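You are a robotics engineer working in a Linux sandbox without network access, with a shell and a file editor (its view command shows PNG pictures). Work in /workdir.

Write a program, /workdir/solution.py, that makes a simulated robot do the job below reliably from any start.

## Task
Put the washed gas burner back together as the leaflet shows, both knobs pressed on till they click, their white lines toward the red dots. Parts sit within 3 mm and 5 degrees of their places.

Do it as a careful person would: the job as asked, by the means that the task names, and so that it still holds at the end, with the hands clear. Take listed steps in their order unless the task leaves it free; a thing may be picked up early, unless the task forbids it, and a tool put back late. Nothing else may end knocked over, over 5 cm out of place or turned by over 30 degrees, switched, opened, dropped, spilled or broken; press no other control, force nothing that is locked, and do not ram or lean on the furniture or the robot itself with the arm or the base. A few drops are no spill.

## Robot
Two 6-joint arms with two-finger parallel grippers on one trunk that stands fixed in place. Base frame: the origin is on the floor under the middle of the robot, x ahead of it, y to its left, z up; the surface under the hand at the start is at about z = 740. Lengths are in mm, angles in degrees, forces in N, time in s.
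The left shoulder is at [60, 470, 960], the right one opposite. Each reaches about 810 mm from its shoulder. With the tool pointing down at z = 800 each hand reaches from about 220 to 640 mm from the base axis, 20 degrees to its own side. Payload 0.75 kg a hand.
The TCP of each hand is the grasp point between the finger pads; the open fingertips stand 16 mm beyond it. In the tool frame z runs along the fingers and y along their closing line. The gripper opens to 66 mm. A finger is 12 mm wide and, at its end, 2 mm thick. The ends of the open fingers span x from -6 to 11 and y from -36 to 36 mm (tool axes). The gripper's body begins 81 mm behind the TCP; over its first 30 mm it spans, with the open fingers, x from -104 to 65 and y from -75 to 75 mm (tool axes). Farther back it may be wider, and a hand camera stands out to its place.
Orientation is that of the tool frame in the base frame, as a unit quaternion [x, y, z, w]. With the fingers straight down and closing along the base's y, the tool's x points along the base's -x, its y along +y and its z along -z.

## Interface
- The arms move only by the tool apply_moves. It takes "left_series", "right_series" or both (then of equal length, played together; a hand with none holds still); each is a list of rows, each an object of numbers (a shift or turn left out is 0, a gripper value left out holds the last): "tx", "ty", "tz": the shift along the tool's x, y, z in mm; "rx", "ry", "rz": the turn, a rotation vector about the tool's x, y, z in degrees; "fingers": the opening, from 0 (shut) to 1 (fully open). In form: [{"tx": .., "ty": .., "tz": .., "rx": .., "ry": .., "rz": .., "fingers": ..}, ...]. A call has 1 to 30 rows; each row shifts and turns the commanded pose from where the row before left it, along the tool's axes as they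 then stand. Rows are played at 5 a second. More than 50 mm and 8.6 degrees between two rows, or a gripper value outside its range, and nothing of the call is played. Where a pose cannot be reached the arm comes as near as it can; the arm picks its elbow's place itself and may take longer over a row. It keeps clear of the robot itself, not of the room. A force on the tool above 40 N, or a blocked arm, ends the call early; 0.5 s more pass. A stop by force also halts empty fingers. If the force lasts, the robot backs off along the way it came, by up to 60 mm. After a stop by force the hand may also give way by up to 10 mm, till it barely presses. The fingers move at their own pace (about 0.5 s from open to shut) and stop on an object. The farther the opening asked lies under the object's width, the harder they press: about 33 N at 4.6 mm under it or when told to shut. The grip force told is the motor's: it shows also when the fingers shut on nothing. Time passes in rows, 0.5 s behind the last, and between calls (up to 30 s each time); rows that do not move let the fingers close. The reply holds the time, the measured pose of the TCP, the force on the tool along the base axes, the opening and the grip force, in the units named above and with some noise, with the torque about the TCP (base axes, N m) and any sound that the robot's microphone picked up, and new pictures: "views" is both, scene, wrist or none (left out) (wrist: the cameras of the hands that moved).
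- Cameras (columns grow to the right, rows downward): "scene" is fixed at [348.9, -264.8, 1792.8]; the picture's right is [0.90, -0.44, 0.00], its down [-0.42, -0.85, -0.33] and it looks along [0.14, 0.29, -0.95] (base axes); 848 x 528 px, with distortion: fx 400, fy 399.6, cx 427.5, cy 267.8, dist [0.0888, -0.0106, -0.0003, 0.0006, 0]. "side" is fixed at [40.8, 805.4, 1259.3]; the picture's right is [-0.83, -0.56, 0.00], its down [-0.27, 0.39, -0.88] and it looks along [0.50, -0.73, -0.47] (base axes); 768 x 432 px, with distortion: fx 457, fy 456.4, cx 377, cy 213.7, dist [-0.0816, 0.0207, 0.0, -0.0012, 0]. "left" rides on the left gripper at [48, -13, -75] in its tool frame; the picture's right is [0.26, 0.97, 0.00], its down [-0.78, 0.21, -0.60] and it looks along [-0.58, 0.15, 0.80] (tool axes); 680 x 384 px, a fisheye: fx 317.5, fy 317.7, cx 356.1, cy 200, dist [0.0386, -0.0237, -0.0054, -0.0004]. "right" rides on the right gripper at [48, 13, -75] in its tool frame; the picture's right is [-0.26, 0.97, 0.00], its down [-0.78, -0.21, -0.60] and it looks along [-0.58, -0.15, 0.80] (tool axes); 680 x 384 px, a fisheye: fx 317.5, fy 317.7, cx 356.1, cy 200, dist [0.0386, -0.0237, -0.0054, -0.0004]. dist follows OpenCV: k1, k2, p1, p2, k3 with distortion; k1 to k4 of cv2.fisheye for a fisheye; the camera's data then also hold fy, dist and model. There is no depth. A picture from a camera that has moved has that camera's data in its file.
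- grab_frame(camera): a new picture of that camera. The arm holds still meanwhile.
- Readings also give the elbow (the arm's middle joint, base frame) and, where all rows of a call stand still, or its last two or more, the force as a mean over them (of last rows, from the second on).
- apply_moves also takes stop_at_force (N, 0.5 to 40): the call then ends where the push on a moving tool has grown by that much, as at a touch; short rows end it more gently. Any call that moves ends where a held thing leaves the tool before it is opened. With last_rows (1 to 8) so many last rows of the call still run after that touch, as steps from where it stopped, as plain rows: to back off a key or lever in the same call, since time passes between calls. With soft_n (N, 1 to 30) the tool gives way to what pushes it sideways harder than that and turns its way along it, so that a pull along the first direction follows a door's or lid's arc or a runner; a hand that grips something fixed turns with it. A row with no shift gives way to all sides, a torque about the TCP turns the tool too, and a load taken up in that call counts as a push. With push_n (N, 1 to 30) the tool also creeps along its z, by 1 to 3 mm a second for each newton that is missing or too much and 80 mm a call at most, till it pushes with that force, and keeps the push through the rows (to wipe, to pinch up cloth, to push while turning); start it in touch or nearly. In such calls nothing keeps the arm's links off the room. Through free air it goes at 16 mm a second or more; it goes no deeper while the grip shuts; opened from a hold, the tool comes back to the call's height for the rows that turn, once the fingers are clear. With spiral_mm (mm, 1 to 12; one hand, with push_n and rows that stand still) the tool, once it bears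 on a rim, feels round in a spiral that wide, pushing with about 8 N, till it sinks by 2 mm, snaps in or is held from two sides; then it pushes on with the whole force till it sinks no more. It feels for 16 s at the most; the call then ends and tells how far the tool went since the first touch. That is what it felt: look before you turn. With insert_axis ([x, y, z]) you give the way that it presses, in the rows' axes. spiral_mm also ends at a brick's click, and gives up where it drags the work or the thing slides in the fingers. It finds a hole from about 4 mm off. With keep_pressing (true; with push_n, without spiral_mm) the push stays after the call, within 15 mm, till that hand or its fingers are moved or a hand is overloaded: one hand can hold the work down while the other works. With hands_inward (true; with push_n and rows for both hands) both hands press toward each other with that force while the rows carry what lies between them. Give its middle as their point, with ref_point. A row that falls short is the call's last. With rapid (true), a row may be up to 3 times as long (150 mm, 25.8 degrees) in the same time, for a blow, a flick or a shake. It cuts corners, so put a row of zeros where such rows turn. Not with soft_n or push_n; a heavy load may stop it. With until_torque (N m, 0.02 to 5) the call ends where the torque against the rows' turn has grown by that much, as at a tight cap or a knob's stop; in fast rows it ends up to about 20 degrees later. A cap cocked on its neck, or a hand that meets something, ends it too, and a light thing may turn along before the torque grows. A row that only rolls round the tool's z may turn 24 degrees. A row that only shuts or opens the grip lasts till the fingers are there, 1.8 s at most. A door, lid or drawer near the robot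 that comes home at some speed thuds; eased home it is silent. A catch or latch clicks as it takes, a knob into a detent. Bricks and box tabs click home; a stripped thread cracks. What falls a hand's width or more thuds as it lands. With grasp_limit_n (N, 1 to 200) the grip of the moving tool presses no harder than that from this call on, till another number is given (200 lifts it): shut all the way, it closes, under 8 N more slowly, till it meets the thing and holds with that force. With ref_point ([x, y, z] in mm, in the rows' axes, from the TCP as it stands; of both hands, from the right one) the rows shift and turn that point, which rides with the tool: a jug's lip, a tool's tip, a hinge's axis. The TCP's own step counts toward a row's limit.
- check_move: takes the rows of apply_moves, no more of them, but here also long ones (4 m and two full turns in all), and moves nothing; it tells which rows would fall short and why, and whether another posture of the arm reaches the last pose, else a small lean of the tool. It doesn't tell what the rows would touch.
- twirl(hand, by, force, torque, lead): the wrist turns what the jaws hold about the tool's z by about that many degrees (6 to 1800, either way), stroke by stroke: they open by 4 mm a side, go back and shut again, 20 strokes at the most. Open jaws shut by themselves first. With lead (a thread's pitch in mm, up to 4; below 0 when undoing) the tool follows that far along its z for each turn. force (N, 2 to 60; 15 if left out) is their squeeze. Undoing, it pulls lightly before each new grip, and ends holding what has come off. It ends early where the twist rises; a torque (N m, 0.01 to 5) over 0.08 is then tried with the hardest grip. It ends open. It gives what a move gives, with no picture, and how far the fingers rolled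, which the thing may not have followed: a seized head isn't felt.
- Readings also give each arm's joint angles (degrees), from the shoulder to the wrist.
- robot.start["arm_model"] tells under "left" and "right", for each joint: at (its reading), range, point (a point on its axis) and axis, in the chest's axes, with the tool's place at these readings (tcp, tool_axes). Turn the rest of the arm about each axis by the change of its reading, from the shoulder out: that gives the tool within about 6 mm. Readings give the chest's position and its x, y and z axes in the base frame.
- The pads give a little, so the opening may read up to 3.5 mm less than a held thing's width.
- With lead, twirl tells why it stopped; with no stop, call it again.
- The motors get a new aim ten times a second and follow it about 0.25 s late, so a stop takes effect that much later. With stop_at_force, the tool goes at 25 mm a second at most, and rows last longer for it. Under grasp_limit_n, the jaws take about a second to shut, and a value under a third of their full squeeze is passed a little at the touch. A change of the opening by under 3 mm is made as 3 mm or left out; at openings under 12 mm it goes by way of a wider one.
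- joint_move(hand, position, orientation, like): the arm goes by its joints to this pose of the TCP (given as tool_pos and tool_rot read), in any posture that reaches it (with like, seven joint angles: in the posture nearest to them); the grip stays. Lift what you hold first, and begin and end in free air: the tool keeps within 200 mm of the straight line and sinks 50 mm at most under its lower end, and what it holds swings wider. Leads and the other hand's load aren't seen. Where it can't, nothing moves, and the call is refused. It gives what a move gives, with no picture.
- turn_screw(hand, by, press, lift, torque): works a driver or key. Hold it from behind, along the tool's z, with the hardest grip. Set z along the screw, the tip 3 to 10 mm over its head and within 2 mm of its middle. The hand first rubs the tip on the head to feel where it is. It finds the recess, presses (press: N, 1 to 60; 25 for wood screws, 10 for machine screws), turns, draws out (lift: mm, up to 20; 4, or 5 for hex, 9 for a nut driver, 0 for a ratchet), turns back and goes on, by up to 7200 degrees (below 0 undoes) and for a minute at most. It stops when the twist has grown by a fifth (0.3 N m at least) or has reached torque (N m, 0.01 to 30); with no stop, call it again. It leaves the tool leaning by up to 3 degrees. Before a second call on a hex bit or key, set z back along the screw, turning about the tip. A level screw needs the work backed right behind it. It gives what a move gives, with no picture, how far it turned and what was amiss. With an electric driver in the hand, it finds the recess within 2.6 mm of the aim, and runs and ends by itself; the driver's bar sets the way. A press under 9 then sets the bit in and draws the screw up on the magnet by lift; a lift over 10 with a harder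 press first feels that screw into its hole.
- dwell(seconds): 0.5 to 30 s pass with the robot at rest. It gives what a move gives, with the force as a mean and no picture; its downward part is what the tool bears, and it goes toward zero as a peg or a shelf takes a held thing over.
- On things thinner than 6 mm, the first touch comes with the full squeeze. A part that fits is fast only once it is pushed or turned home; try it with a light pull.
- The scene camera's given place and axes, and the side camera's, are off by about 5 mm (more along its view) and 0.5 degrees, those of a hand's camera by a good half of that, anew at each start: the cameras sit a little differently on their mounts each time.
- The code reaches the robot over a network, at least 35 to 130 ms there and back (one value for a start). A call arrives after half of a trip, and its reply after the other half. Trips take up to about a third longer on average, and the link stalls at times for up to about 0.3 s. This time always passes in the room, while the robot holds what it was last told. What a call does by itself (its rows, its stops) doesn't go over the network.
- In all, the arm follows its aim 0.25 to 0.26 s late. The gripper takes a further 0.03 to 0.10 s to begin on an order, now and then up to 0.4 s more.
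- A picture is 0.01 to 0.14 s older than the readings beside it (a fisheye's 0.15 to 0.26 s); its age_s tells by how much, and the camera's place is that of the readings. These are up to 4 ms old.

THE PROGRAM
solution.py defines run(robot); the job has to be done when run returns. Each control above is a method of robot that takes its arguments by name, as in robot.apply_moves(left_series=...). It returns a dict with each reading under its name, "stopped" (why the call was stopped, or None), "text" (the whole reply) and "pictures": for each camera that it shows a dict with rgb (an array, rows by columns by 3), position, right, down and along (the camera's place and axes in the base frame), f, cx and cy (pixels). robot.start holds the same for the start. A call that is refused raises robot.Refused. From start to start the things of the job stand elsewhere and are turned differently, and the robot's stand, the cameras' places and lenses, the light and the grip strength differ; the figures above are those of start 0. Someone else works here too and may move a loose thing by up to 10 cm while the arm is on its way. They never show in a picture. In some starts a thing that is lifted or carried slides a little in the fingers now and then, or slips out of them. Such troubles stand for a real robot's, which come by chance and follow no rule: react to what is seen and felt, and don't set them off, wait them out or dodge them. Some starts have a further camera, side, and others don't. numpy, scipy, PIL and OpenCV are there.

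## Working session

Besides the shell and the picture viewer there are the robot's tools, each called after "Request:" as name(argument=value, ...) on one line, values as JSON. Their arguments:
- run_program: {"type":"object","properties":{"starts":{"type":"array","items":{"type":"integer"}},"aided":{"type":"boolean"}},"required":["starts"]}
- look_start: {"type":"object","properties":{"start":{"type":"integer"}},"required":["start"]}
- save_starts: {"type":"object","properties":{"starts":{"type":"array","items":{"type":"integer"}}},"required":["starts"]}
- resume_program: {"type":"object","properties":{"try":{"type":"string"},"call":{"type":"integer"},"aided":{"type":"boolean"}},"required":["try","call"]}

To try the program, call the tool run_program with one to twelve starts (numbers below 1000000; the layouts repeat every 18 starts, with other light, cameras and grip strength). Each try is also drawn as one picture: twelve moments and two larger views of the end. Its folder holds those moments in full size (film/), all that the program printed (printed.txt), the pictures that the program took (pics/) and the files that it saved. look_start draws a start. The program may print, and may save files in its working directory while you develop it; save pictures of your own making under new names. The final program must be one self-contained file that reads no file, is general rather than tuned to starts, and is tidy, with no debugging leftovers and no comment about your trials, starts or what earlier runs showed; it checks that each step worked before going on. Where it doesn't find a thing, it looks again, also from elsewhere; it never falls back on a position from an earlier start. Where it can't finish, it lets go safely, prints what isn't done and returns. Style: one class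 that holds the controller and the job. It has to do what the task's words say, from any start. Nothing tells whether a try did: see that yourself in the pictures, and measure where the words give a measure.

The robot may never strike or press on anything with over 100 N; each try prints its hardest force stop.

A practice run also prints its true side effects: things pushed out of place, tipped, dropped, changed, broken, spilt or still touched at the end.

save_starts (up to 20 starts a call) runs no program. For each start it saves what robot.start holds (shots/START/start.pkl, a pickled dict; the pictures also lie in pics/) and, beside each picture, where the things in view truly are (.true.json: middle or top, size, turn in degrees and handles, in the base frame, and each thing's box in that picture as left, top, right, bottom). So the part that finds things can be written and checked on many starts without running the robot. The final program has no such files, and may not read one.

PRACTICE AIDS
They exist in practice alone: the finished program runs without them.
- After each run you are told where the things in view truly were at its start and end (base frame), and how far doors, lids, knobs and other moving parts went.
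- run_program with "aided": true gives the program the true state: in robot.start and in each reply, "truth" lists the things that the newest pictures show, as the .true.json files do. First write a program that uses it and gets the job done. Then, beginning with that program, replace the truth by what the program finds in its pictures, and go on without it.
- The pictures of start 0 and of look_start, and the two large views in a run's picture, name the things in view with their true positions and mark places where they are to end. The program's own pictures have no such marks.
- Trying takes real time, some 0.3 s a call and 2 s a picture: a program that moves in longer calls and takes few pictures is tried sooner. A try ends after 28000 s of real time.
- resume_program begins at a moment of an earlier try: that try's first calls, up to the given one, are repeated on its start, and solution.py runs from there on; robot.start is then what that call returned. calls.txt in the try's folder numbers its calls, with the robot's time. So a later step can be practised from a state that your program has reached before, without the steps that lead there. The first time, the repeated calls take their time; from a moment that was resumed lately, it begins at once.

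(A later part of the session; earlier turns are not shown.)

```bash
cd /workdir; cat src/a_geometry.py src/b_shapes.py
```

```text
"""Puts the washed gas burner back together in the order of its leaflet.

Lengths are in mm and angles in degrees. A pose is a 4 x 4 matrix, a twist is a shift followed by
a rotation vector, and the covariance of a pose is that of a twist in the thing's own axes.
Things are found and measured by laying the outlines of their shapes on the edges in a picture.
"""
from itertools import product
from types import SimpleNamespace as Record

import cv2
import numpy as np
from scipy.spatial import cKDTree
from scipy.spatial.transform import Rotation

# ------------------------------------------------------------------------------------------ poses


def shift(*xyz):
    xyz = np.asarray(xyz[0] if len(xyz) == 1 else xyz, float)
    pose = np.tile(np.eye(4), xyz.shape[:-1] + (1, 1))
    pose[..., :3, 3] = xyz
    return pose


def turn(axis, degrees):
    angle = np.radians(degrees)
    i, j = {'x': (1, 2), 'y': (2, 0), 'z': (0, 1)}[axis]
    pose = np.tile(np.eye(4), np.shape(angle) + (1, 1))
    pose[..., i, i] = pose[..., j, j] = np.cos(angle)
    pose[..., j, i], pose[..., i, j] = np.sin(angle), -np.sin(angle)
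    return pose


def twist(vector):
    vector = np.asarray(vector, float)
    pose = shift(vector[..., :3])
    pose[..., :3, :3] = Rotation.from_rotvec(vector[..., 3:], degrees=True).as_matrix()
    return pose


def untwist(pose):
    spin = Rotation.from_matrix(pose[..., :3, :3]).as_rotvec(degrees=True)
    return np.concatenate([pose[..., :3, 3], spin], -1)


def between(first, second):
    """The second pose in the axes of the first."""
    return np.linalg.inv(first) @ second


def apply(pose, points):
    """Points (n x 3) carried by one pose or by each of many."""
    return points @ np.swapaxes(pose[..., :3, :3], -1, -2) + pose[..., None, :3, 3]


def spread(sigmas, frame=np.eye(4)):
    """Covariance of a pose that is uncertain along and about the axes of a frame given in it."""
    carry = untwist(frame @ twist(1e-4 * np.diag(sigmas)) @ np.linalg.inv(frame)) / 1e-4
    return carry.T @ carry


def unit(vectors):
    return vectors / (np.linalg.norm(vectors, axis=-1, keepdims=True) + 1e-12)


def ramp(value, low, high):
    return np.clip((value - low) / (high - low), 0, 1)


def tilt(pose):
    return np.degrees(np.arccos(np.clip(pose[..., 2, 2], -1, 1)))


def heading(pose):
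    return np.degrees(np.arctan2(pose[1, 0] - pose[0, 1], pose[0, 0] + pose[1, 1]))


def upright(pose):
    return shift(pose[:3, 3]) @ turn('z', heading(pose))


def likeliest(cov, misses):
    """Where in a plane to try next for a hole, given the doubt about it and the tries that missed."""
    spots = np.array(list(product(np.arange(-7, 7.1, 0.25), repeat=2)))
    chances = np.exp(-0.5 * np.sum(spots @ np.linalg.inv(cov) * spots, 1))
    for miss in misses:
        chances *= 1 - 0.85 * np.exp(-0.5 * np.sum((spots - miss) ** 2, 1))
    return spots[chances.argmax()]


def pointing(yaw, lean):
    """A tool that points down, its camera at the rear, leaning forward along that yaw."""
    return turn('z', yaw) @ turn('y', 180 - np.asarray(lean, float))


# ------------------------------------------------------------------------------------------- arms

SHOULDERS = {'left': np.array([60., 470, 960]), 'right': np.array([60., -470, 960])}
JOINT_SIGNS = {'left': np.array([-1, 1, 1, -1, 1, -1]), 'right': np.ones(6)}
UPPER_ARM, ELBOW_OFFSET, FOREARM, HAND_LENGTH = 300, 59.55, 300, 199.8
LOWEST_JOINTS = np.array([-120, -70, 23, -150, 8, -168])
HIGHEST_JOINTS = np.array([120, 66, 155, 150, 122, 168])
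JOINT_SAG = np.array([0, 0.135, 0.075, 0.25, 0.2, 0])        # per mm that a degree lifts the hand
JOINT_PLAY = np.array([0.1, 0.05, 0.36, 0.1, 0.13, 0.1])     # friction, to either side
JOINT_DRAG = np.array([0, 0.085, 0, 0, 0, 0])                # more friction, per mm as above

# The hand in the tool's axes. A finger's sections are z, x from, x to, y from and y to (outward
# from half the opening); the boxes of the body are x from, x to, half of y, z from and z to.
FINGER = np.array([(-84, -36, 29, 8, 28), (-57, -28, 25, 6.5, 27), (-49, -24.6, 26.8, 6, 27),
                   (-44, -23, 25.4, 5.6, 27), (-41, -22, 22, 5.4, 27), (-40, -21.6, 21, 5.3, 21.6),
                   (16.2, -2.5, 8.1, 0, 2)])
HAND_BODY = np.array([(-35, 32, 75, -112, -74), (40, 64, 26, -100, -60),
                      (-104, -35, 26, -130, -82), (-42, 42, 40, -240, -110)])
PAD = shift(3, 0, 9)   # the place on the fingers that is laid against a part


def forward(hand, joints):
    q = np.moveaxis(joints, -1, 0)
    return (shift(SHOULDERS[hand]) @ turn('z', q[0]) @ turn('y', q[1])
            @ shift(ELBOW_OFFSET, 0, UPPER_ARM) @ turn('y', q[2]) @ shift(0, 0, FOREARM)
            @ turn('z', q[3]) @ turn('y', q[4]) @ turn('z', q[5]) @ shift(0, 0, HAND_LENGTH))


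def backward(hand, tool):
    """Joint angles for tool poses; beyond reach the elbow comes out straight."""
    wrist = tool[..., :3, 3] - HAND_LENGTH * tool[..., :3, 2] - SHOULDERS[hand]
    x, y, z = np.moveaxis(wrist, -1, 0)
    upper, bend = np.hypot(UPPER_ARM, ELBOW_OFFSET), np.arctan2(ELBOW_OFFSET, UPPER_ARM)
    span = np.clip(np.linalg.norm(wrist, axis=-1), 50, upper + FOREARM - 1e-6)
    rise = np.arccos((upper ** 2 + span ** 2 - FOREARM ** 2) / (2 * upper * span))
    fold = np.arccos((span ** 2 - upper ** 2 - FOREARM ** 2) / (2 * upper * FOREARM))
    arm = np.degrees([np.arctan2(y, x), np.arctan2(np.hypot(x, y), z) - rise - bend, fold + bend])
    rest = between(turn('z', arm[0]) @ turn('y', arm[1] + arm[2]), tool)
    return np.stack([*arm, np.degrees(np.arctan2(rest[..., 1, 2], rest[..., 0, 2])), tilt(rest),
                     np.degrees(np.arctan2(rest[..., 2, 1], -rest[..., 2, 0]))], -1)


def jacobian(hand, joints, depth=0):
    """How far a point on the tool's axis moves along x, y and z for a degree of each joint."""
    tools = forward(hand, joints[..., None, :] + 1e-3 * np.vstack([np.zeros(6), np.eye(6)]))
    points = (tools @ (0, 0, depth, 1))[..., :3]
    return np.swapaxes(points[..., 1:, :] - points[..., :1, :], -1, -2) / 1e-3


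def lags(hand, joints):
    """By how much the commands lead the joints for the arm's weight, and for their friction."""
    levers = jacobian(hand, joints, -110)[..., 2, :]
    return JOINT_SAG * levers, JOINT_PLAY + JOINT_DRAG * np.abs(levers)


def strain(joints):
    """How awkward a posture is; infinite where the arm cannot take it."""
    margin = np.minimum(joints - LOWEST_JOINTS, HIGHEST_JOINTS - joints)
    cost = (ramp(margin, 14, 0) ** 2).sum(-1) + 2 * ramp(joints[..., 2], 70, 30) ** 2
    cost += (joints[..., 3] / 90) ** 2 + 2 * ramp(joints[..., 4], 28, 8) ** 2
    cost += 0.3 * (joints[..., 5] / 150) ** 2
    return np.where(margin.min(-1) > 0, cost, np.inf)


def clearance(tools, points, inner, outer, load=None):
    """The least gap between the points and the hand at each tool pose.

    The fingers count at all openings from inner to outer. A load is the pose of a held part in
    the tool's axes and the two corners of the box that it fills.
    """
    centres = tools[:, :3, 3]
    near = np.all((points > centres.min(0) - 170) & (points < centres.max(0) + 170), 1)
    local = apply(np.linalg.inv(tools), np.vstack([points[near], (0, 0, -1e4)])).astype(np.float32)
    x, y, z = local[..., 0], np.abs(local[..., 1]), local[..., 2]
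    x0, x1, _, y1 = (np.interp(z, FINGER[:, 0], column) for column in FINGER.T[1:])
    gap = np.maximum.reduce([x0 - x, x - x1, inner / 2 - y, y - y1 - outer / 2,
                             z - FINGER[-1, 0], FINGER[0, 0] - z])
    for x0, x1, half, z0, z1 in HAND_BODY:
        gap = np.minimum(gap, np.maximum.reduce([x0 - x, x - x1, y - half, z0 - z, z - z1]))
    if load is not None:
        pose, low, high = load
        own = apply(np.linalg.inv(pose), local)
        gap = np.minimum(gap, np.maximum(low - own, own - high).max(-1))
    return gap.min(1)


def hand_corners(opening):
    """The corners of the hand in the tool's axes, those of the fingertips last."""
    body = [(x, side * half, z) for x0, x1, half, z0, z1 in HAND_BODY
            for x, side, z in product((x0, x1), (1, -1), (z0, z1))]
    fingers = [(x, side * (opening / 2 + y1), z) for z, x0, x1, _, y1 in FINGER
               for x, side in product((x0, x1), (1, -1))]
    return np.array(body + fingers)


# ----------------------------------------------------------------------------------------- shapes


def solid(rings, look, closed=False):
    """A mesh of quads through a stack of rings of points; look names its colour, if it counts."""
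    count, size, _ = rings.shape
    i, j = np.mgrid[:count if closed else count - 1, :size]
    up, on = (i + 1) % count * size, (j + 1) % size
    quads = np.stack([i * size + j, i * size + on, up + on, up + j], -1).reshape(-1, 4)
    points = rings.reshape(-1, 3)
    corners = points[quads]
    normals = unit(np.cross(corners[:, 2] - corners[:, 0], corners[:, 3] - corners[:, 1]))
    faces = {(a, b): face for face, quad in enumerate(quads.tolist())
             for a, b in zip(quad, quad[1:] + quad[:1])}
    edges = [(a, b, face, faces[b, a]) for (a, b), face in faces.items()
             if a < b and (b, a) in faces]
    return Record(points=points, quads=quads, normals=normals, edges=np.array(edges), look=look)


def lathe(profile, look, at=(0, 0, 0), sides=32, hollow=False):
    """A round solid; its profile (radius, height) runs outward, up and inward again."""
    if not hollow:
        profile = [(1e-3, profile[0][1]), *profile, (1e-3, profile[-1][1])]
    radius, height = np.array(profile, float).T[..., None]
    angle = np.arange(sides) * 2 * np.pi / sides
    radius = radius * (1 + (np.pi / sides) ** 2 / 3)
    rings = np.stack([radius * np.cos(angle), radius * np.sin(angle), height + 0 * angle], -1)
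    return solid(rings + at, look, hollow)


def slab(sections, half, look, pose=np.eye(4)):
    """A plate in the x-z plane; each section is a left and a right corner (x, z), bottom first."""
    rings = np.array([[(a, -half, b), (c, -half, d), (c, half, d), (a, half, b)]
                      for a, b, c, d in sections], float)
    ends = [ring.mean(0) + 1e-3 * (ring - ring.mean(0)) for ring in rings[[0, -1]]]
    return solid(apply(pose, np.array([ends[0], *rings, ends[1]])), look)


def box(x0, x1, half, z0, z1, look, pose=np.eye(4)):
    return slab([(x0, z0, x1, z0), (x0, z1, x1, z1)], half, look, pose)


def basin(profile, half_x, half_y, look):
    """A solid with rounded corners; its profile (radius of the corners, height) runs upward."""
    angles = np.radians([90 * side + angle for side in range(4)
                         for angle in (*np.zeros(7), 22.5, 45, 67.5)])
    corners = np.array([(1, -1), (1, 1), (-1, 1), (-1, -1), (1, -1)]) * (half_x, half_y)
    shares = np.minimum(np.arange(10) / 6, 1)[:, None]
    spine = np.vstack([a + shares * (b - a) for a, b in zip(corners, corners[1:])])
    outward = np.stack([np.cos(angles), np.sin(angles)], -1)
    rings = [np.c_[spine + radius * outward, np.full(40, z)] for radius, z in profile]
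    return solid(np.array([rings[0] * (1e-3, 1e-3, 1), *rings, rings[-1] * (1e-3, 1e-3, 1)]), look)


def dot(radius, at, look):
    return lathe([(radius, 0.1), (radius, 0.12)], look, at, 16)


def cloud(shape, spacing=6):
    """Points spread over the faces of a shape."""
    patches = []
    for mesh in shape:
        for a, b, c, d in mesh.points[mesh.quads]:
            u, v = (np.linspace(0, 1, int(max(map(np.linalg.norm, sides)) / spacing * 1.5) + 2)
                    for sides in ((b - a, c - d), (d - a, c - b)))
            low, high = a + u[:, None] * (b - a), d + u[:, None] * (c - d)
            patches.append((low + v[:, None, None] * (high - low)).reshape(-1, 3))
    points = np.vstack(patches)
    points = points[np.argsort(-points[:, 2] - 0.1 * np.hypot(*points.T[:2]))]
    return points[np.unique(np.round(points / spacing), axis=0, return_index=True)[1]]


def hand_points(opening):
    """Points spread over the hand, in the tool's axes."""
    z, x0, x1, y0, y1 = FINGER.T + opening / 2 * np.array([0, 0, 0, 1, 1])[:, None]
    rings = np.array([(x0, y0, z), (x1, y0, z), (x1, y1, z), (x0, y1, z)]).transpose(2, 0, 1)
    finger = cloud([solid(rings, None)], 8)
    return np.vstack([finger, finger * (1, -1, 1), cloud([box(*row, None) for row in HAND_BODY], 22)])


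def holds(width, room, contact, leans, yaws=(0,), toll=0.0, risk=0.0):
    """Ways to hold a part, one for each lean and yaw about a contact frame in the part's axes.

    The room is left beside the part as the fingers come. The risk counts against taking the part
    so, and the toll against fitting it so.
    """
    return [Record(width=width, opening=width + 2 * room, toll=toll, risk=risk,
                   tool=contact @ pointing(yaw, lean) @ np.linalg.inv(PAD))
            for yaw in yaws for lean in leans]


def kind(name, shape, ways, entry, guided, falls, spins=range(0, 360, 15), marks=None, turns=None):
    """A kind of part.

    Its grasps are tool poses in its axes: a row for each way to hold it, a column for each spin
    about its axis. At the entry's height above its seat it can first touch, and below the guided
    height it is surely in. The falls are the angles by which it can lie tipped over. The marks
    are what is scanned for, at each of the turns.
    """
    points, spins = cloud(shape, 4), turn('z', np.array(spins))
    for way in ways:
        x, y, z = (apply(np.linalg.inv(way.tool), points) - PAD[:3, 3]).T
        way.approach = max(32, 20 - z[(np.abs(x) < 20) & (np.abs(y) < way.opening / 2 + 9)].min())
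    upright = turn('z', np.array(turns or [0]))
    fallen = [turn('z', angle) @ turn('x', fall) for fall in falls
              for angle in (range(0, 360, 15) if fall != 180 else [0])]
    fallen = [shift(0, 0, -apply(pose, points)[:, 2].min()) @ pose for pose in fallen]
    return Record(name=name, shape=shape, points=cloud(shape), skin=cKDTree(points),
                  low=points.min(0), high=points.max(0), middle=np.array([points.min(0) + points.max(0)]) / 2, holds=ways, spins=spins,
                  grasps=np.array([spins @ way.tool for way in ways]), entry=entry,
                  guided=guided, marks=marks or shape, upright=upright, fallen=np.array(fallen))


TABLE = 740.0          # heights in the robot's frame
TRAY_FLOOR = 744.0
PLATE = 810.0

# The base's axes start in the middle of the burner, on the plate; x leads away from the knobs.
SOCKETS = [turn('z', angle) @ shift(98, 0, 0) for angle in (315, 225, 45, 135)]
NOZZLES = [shift(0, y, 20.2) for y in (-15, 15)]
SPINDLES = [shift(-138, y, 0) for y in (-55, 55)]
BASE_BODY = [box(-170, 110, 115, -62, 0, None)]
BASE = [lathe([(35, 0), (35, 13.7), (32, 14), (32, 20.2)], None),
        *(box(-13.25, 13.25, 7.8, 0, 17.35, 'dark', at) for at in SOCKETS),
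        *(lathe([(3.7, 0), (3.7, 10.7), (3.1, 11.3)], 'brass', at[:3, 3], 16) for at in NOZZLES),
        *(lathe([(2.85, 0), (2.85, 13.1), (2.25, 13.7)], 'brass', at[:3, 3], 16)
          for at in SPINDLES),
        *(dot(3.7, at[:3, 3] + (28, 0, 0), 'red') for at in SPINDLES),
        *(dot(1.7, (at @ turn('z', angle) @ shift(28.1, 0, 0))[:3, 3], 'dark')
          for at in SPINDLES for angle in (90, 135))]
GAS_INLET = [box(110, 135, 9, -50, -30, None, shift(0, -70, 0))]
HOLDER = [box(-14, 14, 8.5, 0, 18.5, None)]
TRAY = [basin([(12, 0), (18, 9), (18, 11), (17, 12)], 147, 117, 'cream')]
TRAY_RIM = [*(box(x - 3, x + 3, 135, 11, 13, None) for x in (-162, 162)),
            *(box(-165, 165, 3, 11, 13, None, shift(0, y, 0)) for y in (-132, 132))]
LEAFLET = [box(0, 2, 212, 0, 300, 'white', turn('y', 29.5))]
ROBOT_STAND = [box(175, 190, 590, 780, 848, None)]

LEANS = (-50, -35, -20, -10, 0, 10, 20, 28, 35, 42, 48, 54)
FLAT_LEANS = (-110, -90, -75, -62, 62, 75, 90, 110)
EDGE_LEANS = (-56, -50, -44, -38, 44, 50, 56)
UPWARD_LEANS = (-150, -120, 120, 150, 180)

BOWL = kind('drip bowl',
            [lathe([(35.5, 0), (62.7, 0), (75, 15.6), (75, 17), (73, 17), (61.7, 2.4),
                    (35.5, 2.4)], 'dark', sides=48, hollow=True)],
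            holds(2, 4.5, shift(0, 70.2, 11.5) @ turn('x', -28), (-15, 0, 15), (0, 180)),
            entry=20.2, guided=5, falls=[180])
TUBE = kind('mixer tube',
            [lathe([(7.2, 0), (7.9, 0.7), (7.9, 21.3), (7.2, 22), (5.5, 22), (4.2, 20.5)], 'brass',
                   sides=24), dot(4.2, (0, 0, 20.5), 'dark')],
            holds(15.8, 6, shift(0, 0, 15.5), LEANS) + holds(15.8, 4, shift(0, 0, 19), LEANS, toll=3),
            entry=11.3, guided=8.5, falls=[90])
HEAD_DOTS = [dot(3.7, turn('z', angle)[:3, 0] * 41.3 + (0, 0, 35.3), 'dark')
             for angle in range(0, 360, 60)]
HEAD = kind('burner head',
            [lathe([(32.8, 0), (32.8, 34.7), (50, 34.7), (50, 35.3), (33, 35.3), (33, 40), (32, 41),
                    (30, 41), (29, 40), (29, 35.3), (12.1, 35.3), (12.1, 52.1), (11.2, 53)],
                   'steel', sides=40), *HEAD_DOTS],
            holds(24.2, 6, shift(0, 0, 49), LEANS), entry=30, guided=4, falls=[63.6, 155.5, 180],
            marks=HEAD_DOTS, turns=range(0, 60, 6))
RING = kind('flame ring',
            [lathe([(33.3, 0), (51, 0), (51, 7.7), (46.9, 12.5), (33.3, 12.5)], 'brass', sides=48,
                   hollow=True)],
            holds(17.7, 5, shift(0, 42.15, 11), LEANS, (0, 180)), entry=6, guided=3, falls=[180])
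CROWN = kind('burner crown', [lathe([(19, 0), (19, 25.2), (18.2, 26)], 'brass')],
             holds(38, 5, shift(0, 0, 20), LEANS), entry=17.7, guided=14, falls=[90])
CAP = kind('burner cap',
           [lathe([(11.2, 0), (11.2, 7.9), (20.5, 7.9), (22, 9.4), (22, 14.3), (20.3, 16)],
                  'dark')],
           holds(44, 6, shift(0, 0, 13), LEANS), entry=8, guided=4.5, falls=[40, 180])
PRONG = kind('pan prong',
             [slab([(-10, 0, 10, 0), (-10, 73.4, 10, 73.4), (-10, 73.41, 10, 87.8),
                    (-10, 73.42, 4.6, 93), (-10.01, 73.43, -10, 92.2), (-56, 80.7, -56, 89.6)],
                   4.35, 'dark')],
             [*holds(8.7, 8, shift(0, 0, 42), LEANS + FLAT_LEANS, (180,)),
              *holds(8.7, 8, shift(0, 0, 42), LEANS + FLAT_LEANS, toll=3),
              *holds(8.7, 8, shift(0, 0, 62), LEANS + FLAT_LEANS, (180,), toll=3),
              *holds(8.7, 8, shift(-1, 0, 81), LEANS + FLAT_LEANS, (0, 180), toll=7, risk=3),
              *holds(8.7, 8, shift(-38, 0, 85), LEANS + FLAT_LEANS, (0, 180), toll=np.inf, risk=3),
              *holds(8.7, 8, shift(0, 0, 10), UPWARD_LEANS, (0, 180), toll=np.inf),
              *holds(20, 7, shift(0, 0, 40), EDGE_LEANS + FLAT_LEANS, (90, 270), toll=1),
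              *holds(20, 7, shift(0, 0, 33), (38, *EDGE_LEANS, *FLAT_LEANS), (90, 270), toll=2),
              *holds(20, 7, shift(0, 0, 58), FLAT_LEANS, (90, 270), toll=4)],
             entry=17.4, guided=14, falls=[90, -90], spins=[0], turns=range(-102, -77, 6))
KNOB = kind('knob',
            [lathe([(19, 0), (19, 3.9), (15.5, 4.9), (15, 21.1), (13.6, 24)], 'dark'),
             box(0.2, 13.6, 1.6, 24, 24.15, 'white')],
            holds(30.5, 6, shift(0, 0, 14), LEANS), entry=13.7, guided=9, falls=[103, 180],
            turns=range(0, 360, 20))
KEYED = (PRONG, KNOB)   # these have to sit at one heading
```

```bash
cd /workdir; cat src/c_vision.py; cat dev/tail.py; cat dev/build.py; cat dev/n dev/x
```

```text
# ----------------------------------------------------------------------------------------- vision

BLUR = 0.4   # pixels by which all edges of a thing may seem to lie too far in or out


def camera_pose(shot):
    pose = shift(shot['position'])
    left, _, right = np.linalg.svd(np.array([shot['right'], shot['down'], shot['along']]).T)
    pose[:3, :3] = left @ right
    return pose


def develop(shot, pose):
    """A picture ready for measuring, with its colours balanced and the camera's pose."""
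    rgb = shot['rgb'].astype(np.float32)
    plain = rgb[(rgb.min(2) > 25) & (rgb.max(2) < 245)][::7]
    rgb /= np.median(plain / plain.mean(1, keepdims=True), 0)
    rgb = cv2.GaussianBlur(rgb, (0, 0), 0.6)
    free = np.zeros(rgb.shape[:2], np.uint8)
    free[4:-4, 4:-4] = 1
    fisheye = shot.get('model') == 'fisheye'
    if fisheye:
        rows, columns = np.indices(free.shape)
        free[np.hypot(columns - shot['cx'], rows - shot['cy']) > shot['f']] = 0
    return Record(rgb=rgb, tones=tones(rgb), free=free, pose=pose, fisheye=fisheye,
                  focal=np.array([shot['f'], shot.get('fy', shot['f'])]),
                  centre=np.array([shot['cx'], shot['cy']]),
                  bend=[float(k) for k in shot.get('dist', np.zeros(5))])


def tones(rgb):
    """For each look, a measure that is high on things of that look."""
    red, green, blue = np.moveaxis(rgb, -1, 0)
    total = np.maximum(red + green + blue, 0) + 45
    brass = 3 * (0.6 * red + 0.4 * green - blue) / total
    dark = -np.log(total + 30) - np.minimum(brass, 0.35)
    steel = -3 * np.minimum(brass, 0.4)
    return dict(dark=dark, white=-dark, brass=brass, steel=steel, cream=-0.7 * steel - 0.7 * dark,
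                red=4 * (red - green) / total)


def project(picture, points):
    """The pixels of points that are given in the camera's axes."""
    x, y, z = np.moveaxis(points, -1, 0)
    k = picture.bend
    if picture.fisheye:
        radius = np.sqrt(x * x + y * y) + 1e-9
        angle = np.arctan2(radius, z)
        s = angle * angle
        scale = angle * (1 + s * (k[0] + s * (k[1] + s * (k[2] + s * k[3])))) / radius
        u, v = x * scale, y * scale
    else:
        z = np.maximum(z, 1)
        x, y = x / z, y / z
        s = np.minimum(x * x + y * y, 2.5)
        scale = 1 + s * (k[0] + s * (k[1] + s * k[4]))
        u = x * scale + 2 * k[2] * x * y + k[3] * (s + 2 * x * x)
        v = y * scale + 2 * k[3] * x * y + k[2] * (s + 2 * y * y)
    return np.stack([u, v], -1) * picture.focal + picture.centre


def pixel(image, uv):
    column, row = np.moveaxis((uv + 0.5).astype(np.int32), -1, 0)
    return image[np.clip(row, 0, image.shape[0] - 1), np.clip(column, 0, image.shape[1] - 1)]


def mask_fingers(picture, mount, opening):
    """Takes what the fingers cover out of a hand's picture."""
    covered = np.zeros_like(picture.free)
    levels = np.union1d(FINGER[:, 0], np.arange(-70, 16, 14))
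    sections = np.array([np.interp(levels, FINGER[:, 0], column) for column in FINGER.T]).T
    for side, k, part in product((1, -1), range(len(levels) - 1), range(4)):
        corners = [(x, side * (opening / 2 + y0 + (y1 - y0) * share / 4), z)
                   for z, x0, x1, y0, y1 in sections[k:k + 2]
                   for x, share in product((x0, x1), (part, part + 1))]
        uv = project(picture, apply(np.linalg.inv(mount), np.array(corners)))
        cv2.fillConvexPoly(covered, cv2.convexHull(np.round(uv).astype(np.int32)), 1)
    picture.free[cv2.dilate(covered, np.ones((7, 7), np.uint8)) > 0] = 0


def hides(mesh, eye, points, slack=0.0):
    """Which of the points the mesh hides from the eye."""
    corners, rays = mesh.points - eye, points - eye
    middle = corners.mean(0)
    radius = np.linalg.norm(corners - middle, axis=1).max()
    near = np.linalg.norm(np.cross(unit(rays), middle), axis=1) < radius
    if near.any():
        depth = np.sum(mesh.normals * corners[mesh.quads[:, 0]], 1)
        quads, rays = corners[mesh.quads[depth < 0]], rays[near]
        walls = np.cross(quads, np.roll(quads, -1, 1))
        hit = rays @ mesh.normals[depth < 0].T < depth[depth < 0] - slack
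        for k in range(4):
            hit &= rays @ walls[:, k].T <= 0
        near[near] = hit.any(1)
    return near


def outline(picture, shape, pose, spacing=3.0, others=()):
    """Points on the outline of a shape at a pose, with the way outward at each of them.

    The others are pairs of a shape and its pose. Points that they hide are left out, and so are
    those that have something of the same look behind them.
    """
    eye, step = between(pose, picture.pose)[:3, 3], spacing / picture.focal[0]
    found = []
    for index, mesh in enumerate(shape):
        if mesh.look:
            front = np.sum(mesh.normals * (eye - mesh.points[mesh.quads[:, 0]]), 1) > 0
            edges = mesh.edges[front[mesh.edges[:, 2]] != front[mesh.edges[:, 3]]]
            a, b = mesh.points[np.where(front[edges[:, 2:3]], edges[:, :2], edges[:, 1::-1]).T]
            lengths = np.linalg.norm(unit(a - eye) - unit(b - eye), axis=1)
            ends = np.cumsum(lengths)
            along = np.arange(step / 2, lengths.sum(), step)
            k = np.minimum(np.searchsorted(ends, along), len(ends) - 1)
            points = b[k] + (a - b)[k] * ((ends[k] - along) / lengths[k])[:, None]
            found.append((points, unit(np.cross((b - a)[k], eye - points)), np.full(len(k), index)))
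    points, outward, meshes = map(np.concatenate, zip(*found))
    looks = np.array([str(mesh.look) for mesh in shape])[meshes]
    grain = np.linalg.norm(points - eye, axis=1)[:, None] / picture.focal[0]
    keep = np.ones(len(points), bool)
    for things, at, margins in [(shape, pose, (1.2,)), *((*other, (1.2, 5)) for other in others)]:
        into = between(at, pose)
        own_eye = apply(into, eye[None])[0]
        for mesh, margin in product(things, margins):
            alike = (looks == mesh.look)[:, None]
            if margin < 2 or alike.any():
                rays = apply(into, points + outward * grain * margin) - own_eye
                keep &= ~hides(mesh, own_eye, own_eye + rays * np.where(alike, 3, 1), 0.3)
    return Record(points=points[keep], outward=outward[keep], meshes=meshes[keep],
                  looks=looks[keep])


def subset(samples, keep):
    return Record(**{name: values[keep] for name, values in vars(samples).items()})


def contrast(picture, samples, poses, probe):
    """How each outline point stands out at each of many poses, from -1 to 1; NaN where unseen."""
    views = between(picture.pose, poses)
    inner, outer = (project(picture, apply(views, samples.points + way * samples.outward))
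                    for way in (-probe, probe))
    result = np.zeros(inner.shape[:2], np.float32)
    for look in set(samples.looks):
        own, tone = samples.looks == look, picture.tones[look]
        result[:, own] = pixel(tone, inner[:, own]) - pixel(tone, outer[:, own])
    seen = pixel(picture.free, inner) & pixel(picture.free, outer)
    return np.where(seen, np.clip(result / 0.35, -1, 1), np.nan)


def agreement(contrasts):
    """The mean contrast of an outline, lowered where much of it is unseen."""
    seen = np.isfinite(contrasts).sum(1)
    return np.nansum(contrasts, 1) / (0.7 * seen + 0.3 * contrasts.shape[1] + 1e-9)


def nearest_edges(picture, uv, normals, looks, reach):
    """How far along each normal the fitting edge lies, in pixels, and how strong it is."""
    offsets = np.arange(-reach - 3, reach + 3.01, 0.25)
    lines = (uv[:, None] + normals[:, None] * offsets[:, None]).astype(np.float32)
    across = (normals[:, None, ::-1] * (0.8, -0.8)).astype(np.float32)
    rgb = sum(cv2.remap(picture.rgb, lines + k * across, None, cv2.INTER_CUBIC)
              for k in (-1, 0, 1)) / 3
    tone, offsets = tones(rgb), offsets[10:-10]

    def at(values, k):
        return values[:, 10 + k:values.shape[1] - 10 + k]

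    def drop(look):
        return at(tone[look], -5) - at(tone[look], 5)

    slope = np.linalg.norm(at(rgb, -3) - at(rgb, 3), axis=2)
    slope /= 0.577 * rgb.sum(2).mean(1, keepdims=True) + 25
    behind, inside = at(tone['brass'], 7), np.maximum(at(tone['brass'], -5), at(tone['brass'], -10))
    gates = dict(dark=0.25 + 0.75 * ramp(drop('dark'), -0.03, 0.08),
                 brass=ramp(behind, 0.65, 0.35) * (0.3 + 0.7 * ramp(inside - behind, 0, 0.2)),
                 red=ramp(drop('red'), 0, 0.16), white=ramp(drop('white'), 0, 0.2),
                 cream=0.1 + 0.9 * ramp(drop('cream') + drop('white'), -0.05, 0.15),
                 steel=0.5 + 0.5 * ramp(drop('steel'), -0.06, 0.18))
    gate = sum(values * (looks == look)[:, None] for look, values in gates.items())
    merit = np.sqrt(np.minimum(slope, 0.35)) * gate * np.exp(-0.5 * (offsets / reach) ** 2)
    merit = merit[:, 1:-1] * (slope[:, 1:-1] >= slope[:, :-2]) * (slope[:, 1:-1] > slope[:, 2:])
    i, j = np.arange(len(uv)), merit.argmax(1) + 1
    before, peak, after = slope[i, j - 1], slope[i, j], slope[i, j + 1]
    fine = np.clip(0.5 * (before - after) / (before - 2 * peak + after - 1e-9), -1, 1)
    return offsets[j] + 0.25 * fine, peak * gate[i, j] * (merit.max(1) > 0)


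def flow(picture, pose, points):
    """The pixels of a thing's points, and how they move with each component of a twist."""
    poses = between(picture.pose, pose) @ twist(1e-2 * np.vstack([np.zeros(6), np.eye(6)]))
    uv = project(picture, apply(poses, points))
    return uv[0], np.moveaxis(uv[1:] - uv[0], 0, -1) / 1e-2


def fit(picture, shape, expected, cov, start=None, others=(), reaches=(5, 3, 2, 1.5)):
    """The pose that best agrees both with the picture and with what was expected.

    Blur may swell or shrink the whole outline, so that counts for nothing. The quality is the
    share of the visible outline that lies on an edge.
    """
    pose, prior = expected if start is None else start, np.linalg.inv(cov)
    for reach in reaches:
        samples = outline(picture, shape, pose, others=others)
        uv, motion = flow(picture, pose, samples.points)
        keep = pixel(picture.free, uv) > 0
        if keep.sum() < 8:
            return Record(pose=expected, cov=cov, quality=0.0, count=0)
        samples, uv, motion = subset(samples, keep), uv[keep], motion[keep]
        sight = samples.points - between(pose, picture.pose)[:3, 3]
        tangents = unit((motion[..., :3] @ np.cross(sight, samples.outward)[..., None])[..., 0])
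        normals = tangents[:, ::-1] * (1, -1)
        rates = (normals[:, None] @ motion)[:, 0]
        way = np.sign(np.sum(rates[:, :3] * samples.outward, 1))[:, None]
        normals, rates = normals * way, rates * way
        offsets, strength = nearest_edges(picture, uv, normals, samples.looks, reach)
        misses, away = offsets, untwist(between(expected, pose))
        for _ in range(6):
            weights = ramp(strength, 0.03, 0.15) / (1 + (misses / (0.3 * reach)) ** 2) ** 2
            swell = weights / (weights.sum() + BLUR ** -2)
            weighted = (rates - swell @ rates) * weights[:, None]
            info = weighted.T @ rates
            step = np.linalg.solve(info + prior, weighted.T @ offsets - prior @ away)
            misses = offsets - rates @ step
            swelling = swell @ misses  #D
            misses -= swell @ misses
        pose = pose @ twist(step)
    good = (np.abs(misses) < 1) & (strength > 0.05)
    return Record(pose=pose, cov=np.linalg.inv(info + prior), quality=good.mean(), count=len(good),
                  uv=uv + normals * (rates @ step)[:, None], good=good, swelling=swelling,  #D
                  info=info, pull=rates.T @ (weights * misses))


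def match_marks(picture, shape, expected, cov, start, others=()):
    """Moves a pose so that each separate mark of the shape lands on its match nearby."""
    pose, prior = start, np.linalg.inv(cov)
    for span in (14, 7):
        samples = outline(picture, shape, pose, 2, others)
        uv, motion = flow(picture, pose, samples.points)
        normals = 1.5 * unit((motion[..., :3] @ samples.outward[..., None])[..., 0])
        moves = np.array(list(product(range(-span, span + 1), repeat=2)))
        marks = []
        for mesh in set(samples.meshes):
            own = (samples.meshes == mesh) & (pixel(picture.free, uv) > 0)
            if own.sum() >= 8 and np.linalg.norm(normals[own].mean(0)) < 0.5:
                tone, moved = picture.tones[shape[mesh].look], uv[own] + moves[:, None]
                steps = pixel(tone, moved - normals[own]) - pixel(tone, moved + normals[own])
                merit = np.clip(steps, -0.3, 0.3).mean(1)
                if merit.max() > 0.08:
                    marks.append(np.r_[samples.points[own].mean(0), moves[merit.argmax()]])
        if len(marks) < 2:
            break
        centres, moves = np.hsplit(np.array(marks), [3])
        seen = flow(picture, pose, centres)[0] + moves
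        for scale in (10, 8, 6, 4, 3, 2, 2):
            uv, motion = flow(picture, pose, centres)
            rates = motion.reshape(-1, 6)
            weights = np.repeat(1 / (1 + np.sum((seen - uv) ** 2, 1) / scale ** 2), 2)
            pull = rates.T @ (weights * (seen - uv).ravel()) - prior @ untwist(between(expected, pose))
            pose = pose @ twist(np.linalg.solve(rates.T @ (rates * weights[:, None]) + prior, pull))
    return pose


def scan(picture, shape, stances, centre, extent, step, count=4):
    """The best places for a shape within a rectangle, as pairs of agreement and pose.

    A stance is the shape's pose at x = y = 0, which gives its height and how it is turned.
    """
    axes = (np.arange(c - e, c + e + 1, step) for c, e in zip(centre, extent))
    spots = np.stack(np.meshgrid(*axes, [stances[0][2, 3]]), -1).reshape(-1, 3)
    uv = project(picture, apply(np.linalg.inv(picture.pose), spots))
    spots = spots[np.all((uv > -30) & (uv < np.array(picture.free.shape[::-1]) + 30), 1)]
    cells = np.round(unit(spots - picture.pose[:3, 3]) / 0.2) @ (1, 100, 0)
    size = np.ptp(np.vstack([mesh.points for mesh in shape]), axis=0).max()
    found = []
    for cell, stance in product(np.unique(cells), stances):
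        poses = shift(spots[cells == cell] * (1, 1, 0)) @ stance
        middle = shift(*spots[cells == cell].mean(0)[:2], 0) @ stance
        grain = np.linalg.norm((middle - picture.pose)[:3, 3]) / picture.focal[0]
        samples = outline(picture, shape, middle, max(1.5, size / grain / 80))
        probe = max(0.8 * step, 1.2 * grain)
        for used, kept in ((11, max(40, len(poses) // 12)), (90, 12)):
            some = subset(samples, np.s_[::len(samples.points) // used + 1])
            merit = agreement(contrast(picture, some, poses, probe))
            best = np.argsort(-merit)[:kept]
            poses = poses[best]
        found += zip(merit[best], poses)
    places = []
    for merit, pose in sorted(found, key=lambda place: -place[0])[:400]:
        if all(np.linalg.norm((pose - other)[:2, 3]) > 0.4 * size for _, other in places):
            places.append((merit, pose))
    return places[:count]


def hunt(picture, shape, expected, cov, others=(), tries=3):
    """Like fit, for a thing that may be far off: starts from the best of many poses drawn by cov."""
    random = np.random.default_rng(0)
    draws = random.multivariate_normal(np.zeros(6), cov, 3000)
    samples = outline(picture, shape, expected, 2, others)
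    samples = subset(samples, np.s_[::len(samples.points) // 150 + 1])
    size = np.ptp(shape[0].points, axis=0).max()
    for share, kept in ((0.35, 60), (0.15, 60), (0, tries)):
        merit = agreement(contrast(picture, samples, expected @ twist(draws), 0.5 + share * size / 8))
        draws = draws[np.argsort(-merit)[:kept]]
        if share:
            draws = np.repeat(draws, 25, 0) + share * random.multivariate_normal(np.zeros(6), cov, 25 * kept)
    results = [fit(picture, shape, expected, cov, start, others)
               for start in [expected, *(expected @ twist(draws))]]
    return max(results, key=lambda result: result.quality * result.count ** 0.25)
import pickle, time, traceback, os
np.set_printoptions(precision=2, suppress=True, linewidth=200)
NOTES = open('notes.txt', 'w', buffering=1) if os.path.basename(os.getcwd()) != 'workdir' else None
LIMIT = 2100
class Log:
    def __init__(s): s.f = open('log.pks', 'wb')
    def append(s, x): pickle.dump(x, s.f); s.f.flush()
class Proxy:
    def __init__(s, robot):
        s._r = robot; s.start = robot.start; s.Refused = robot.Refused; s.log = Log(); s.n = 0; s.clock = 0
        s._keep('start', None, robot.start)
    def _keep(s, name, kw, r):
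        r = dict(r)
        r['pictures'] = {c: {k: (cv2.imencode('.png', v)[1] if k == 'rgb' else v) for k, v in p.items()} for c, p in (r.get('pictures') or {}).items()}
        s.log.append((name, kw, r)); s.clock = r.get('clock', s.clock)
    def __getattr__(s, name):
        def call(**kw):
            s.n += 1
            if s.clock > LIMIT: raise TimeoutError('dev limit')
            try:
                r = getattr(s._r, name)(**kw)
            except s.Refused as e:
                s.log.append((name, kw, {'refused': str(e)})); say('REFUSED', name, e); raise
            s._keep(name, kw, r)
            ex = [l for l in r['text'].split('\n') if l and not l.split(':')[0].startswith(('left_', 'right_', 'chest', 'clock', 'truth', 'taken', 'left joints', 'right joints'))]
            if ex: say('   !!', ex)
            return r
        return call
PROXY = None
def say(*a):
    NOTES.write('%4d %5.0f ' % (PROXY.n, PROXY.clock) + ' '.join(('%.2f' % x if isinstance(x, float) else str(x)) for x in a) + '\n')
def checkpoint(job, name):
    d = {k: v for k, v in vars(job).items() if k != 'robot'}; d['pass_tables'] = {}
    CHECK[name] = (PROXY.n, freeze(d)); say('checkpoint', name)
CHECK = {}
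KINDS = dict(BOWL=BOWL, TUBE=TUBE, HEAD=HEAD, RING=RING, CROWN=CROWN, CAP=CAP, PRONG=PRONG, KNOB=KNOB)
def freeze(d):
    import io
    class P(pickle.Pickler):
        def persistent_id(s, o):
            for n, k in KINDS.items():
                if o is k: return n
    f = io.BytesIO(); P(f).dump(d); return f.getvalue()
def thaw(b):
    import io
    class U(pickle.Unpickler):
        def persistent_load(s, n): return KINDS[n]
    return U(io.BytesIO(b)).load()
plain_run = run
main = plain_run
def run(robot):
    global PROXY
    PROXY = Proxy(robot)
    try:
        main(PROXY)
    except Exception:
        say(traceback.format_exc()); print(traceback.format_exc()[-700:])
    finally:
        pickle.dump(CHECK, open('check.pkl', 'wb')); say('cpu', time.process_time())
import sys,glob,re
mode=sys.argv[1] if len(sys.argv)>1 else 'dev'
parts=[open(f).read().strip('\n') for f in sorted(glob.glob('/workdir/src/[a-e]_*.py'))]
s='\n\n\n'.join(parts)+'\n'
if mode=='final':
    s=''.join(l for l in s.splitlines(True) if not l.rstrip().endswith('#D'))
else:
    s+='\n\n'+open('/workdir/dev/tail.py').read()
    for a in sys.argv[2:]:
        s+='\n'+(open(a).read() if a.endswith('.py') else a)+'\n'
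open('/workdir/solution.py','w').write(s)
compile(s,'solution.py','exec'); print(mode,len(s.splitlines()),'lines')
#!/bin/bash
d=$(ls -d /workdir/runs/${1}* | tail -1); grep -v '^ *File\|^    [a-z~^]\| move ' $d/notes.txt | sed 's/  */ /g' | cut -c1-170
#!/bin/bash
cd /workdir/dev; { echo "from replay import *"; cat; } > /workdir/dev/_x.py; python _x.py "$@"
```

```bash
cd /workdir; python dev/build.py dev; cp -r src src_v7
```

```text
dev 1647 lines
```

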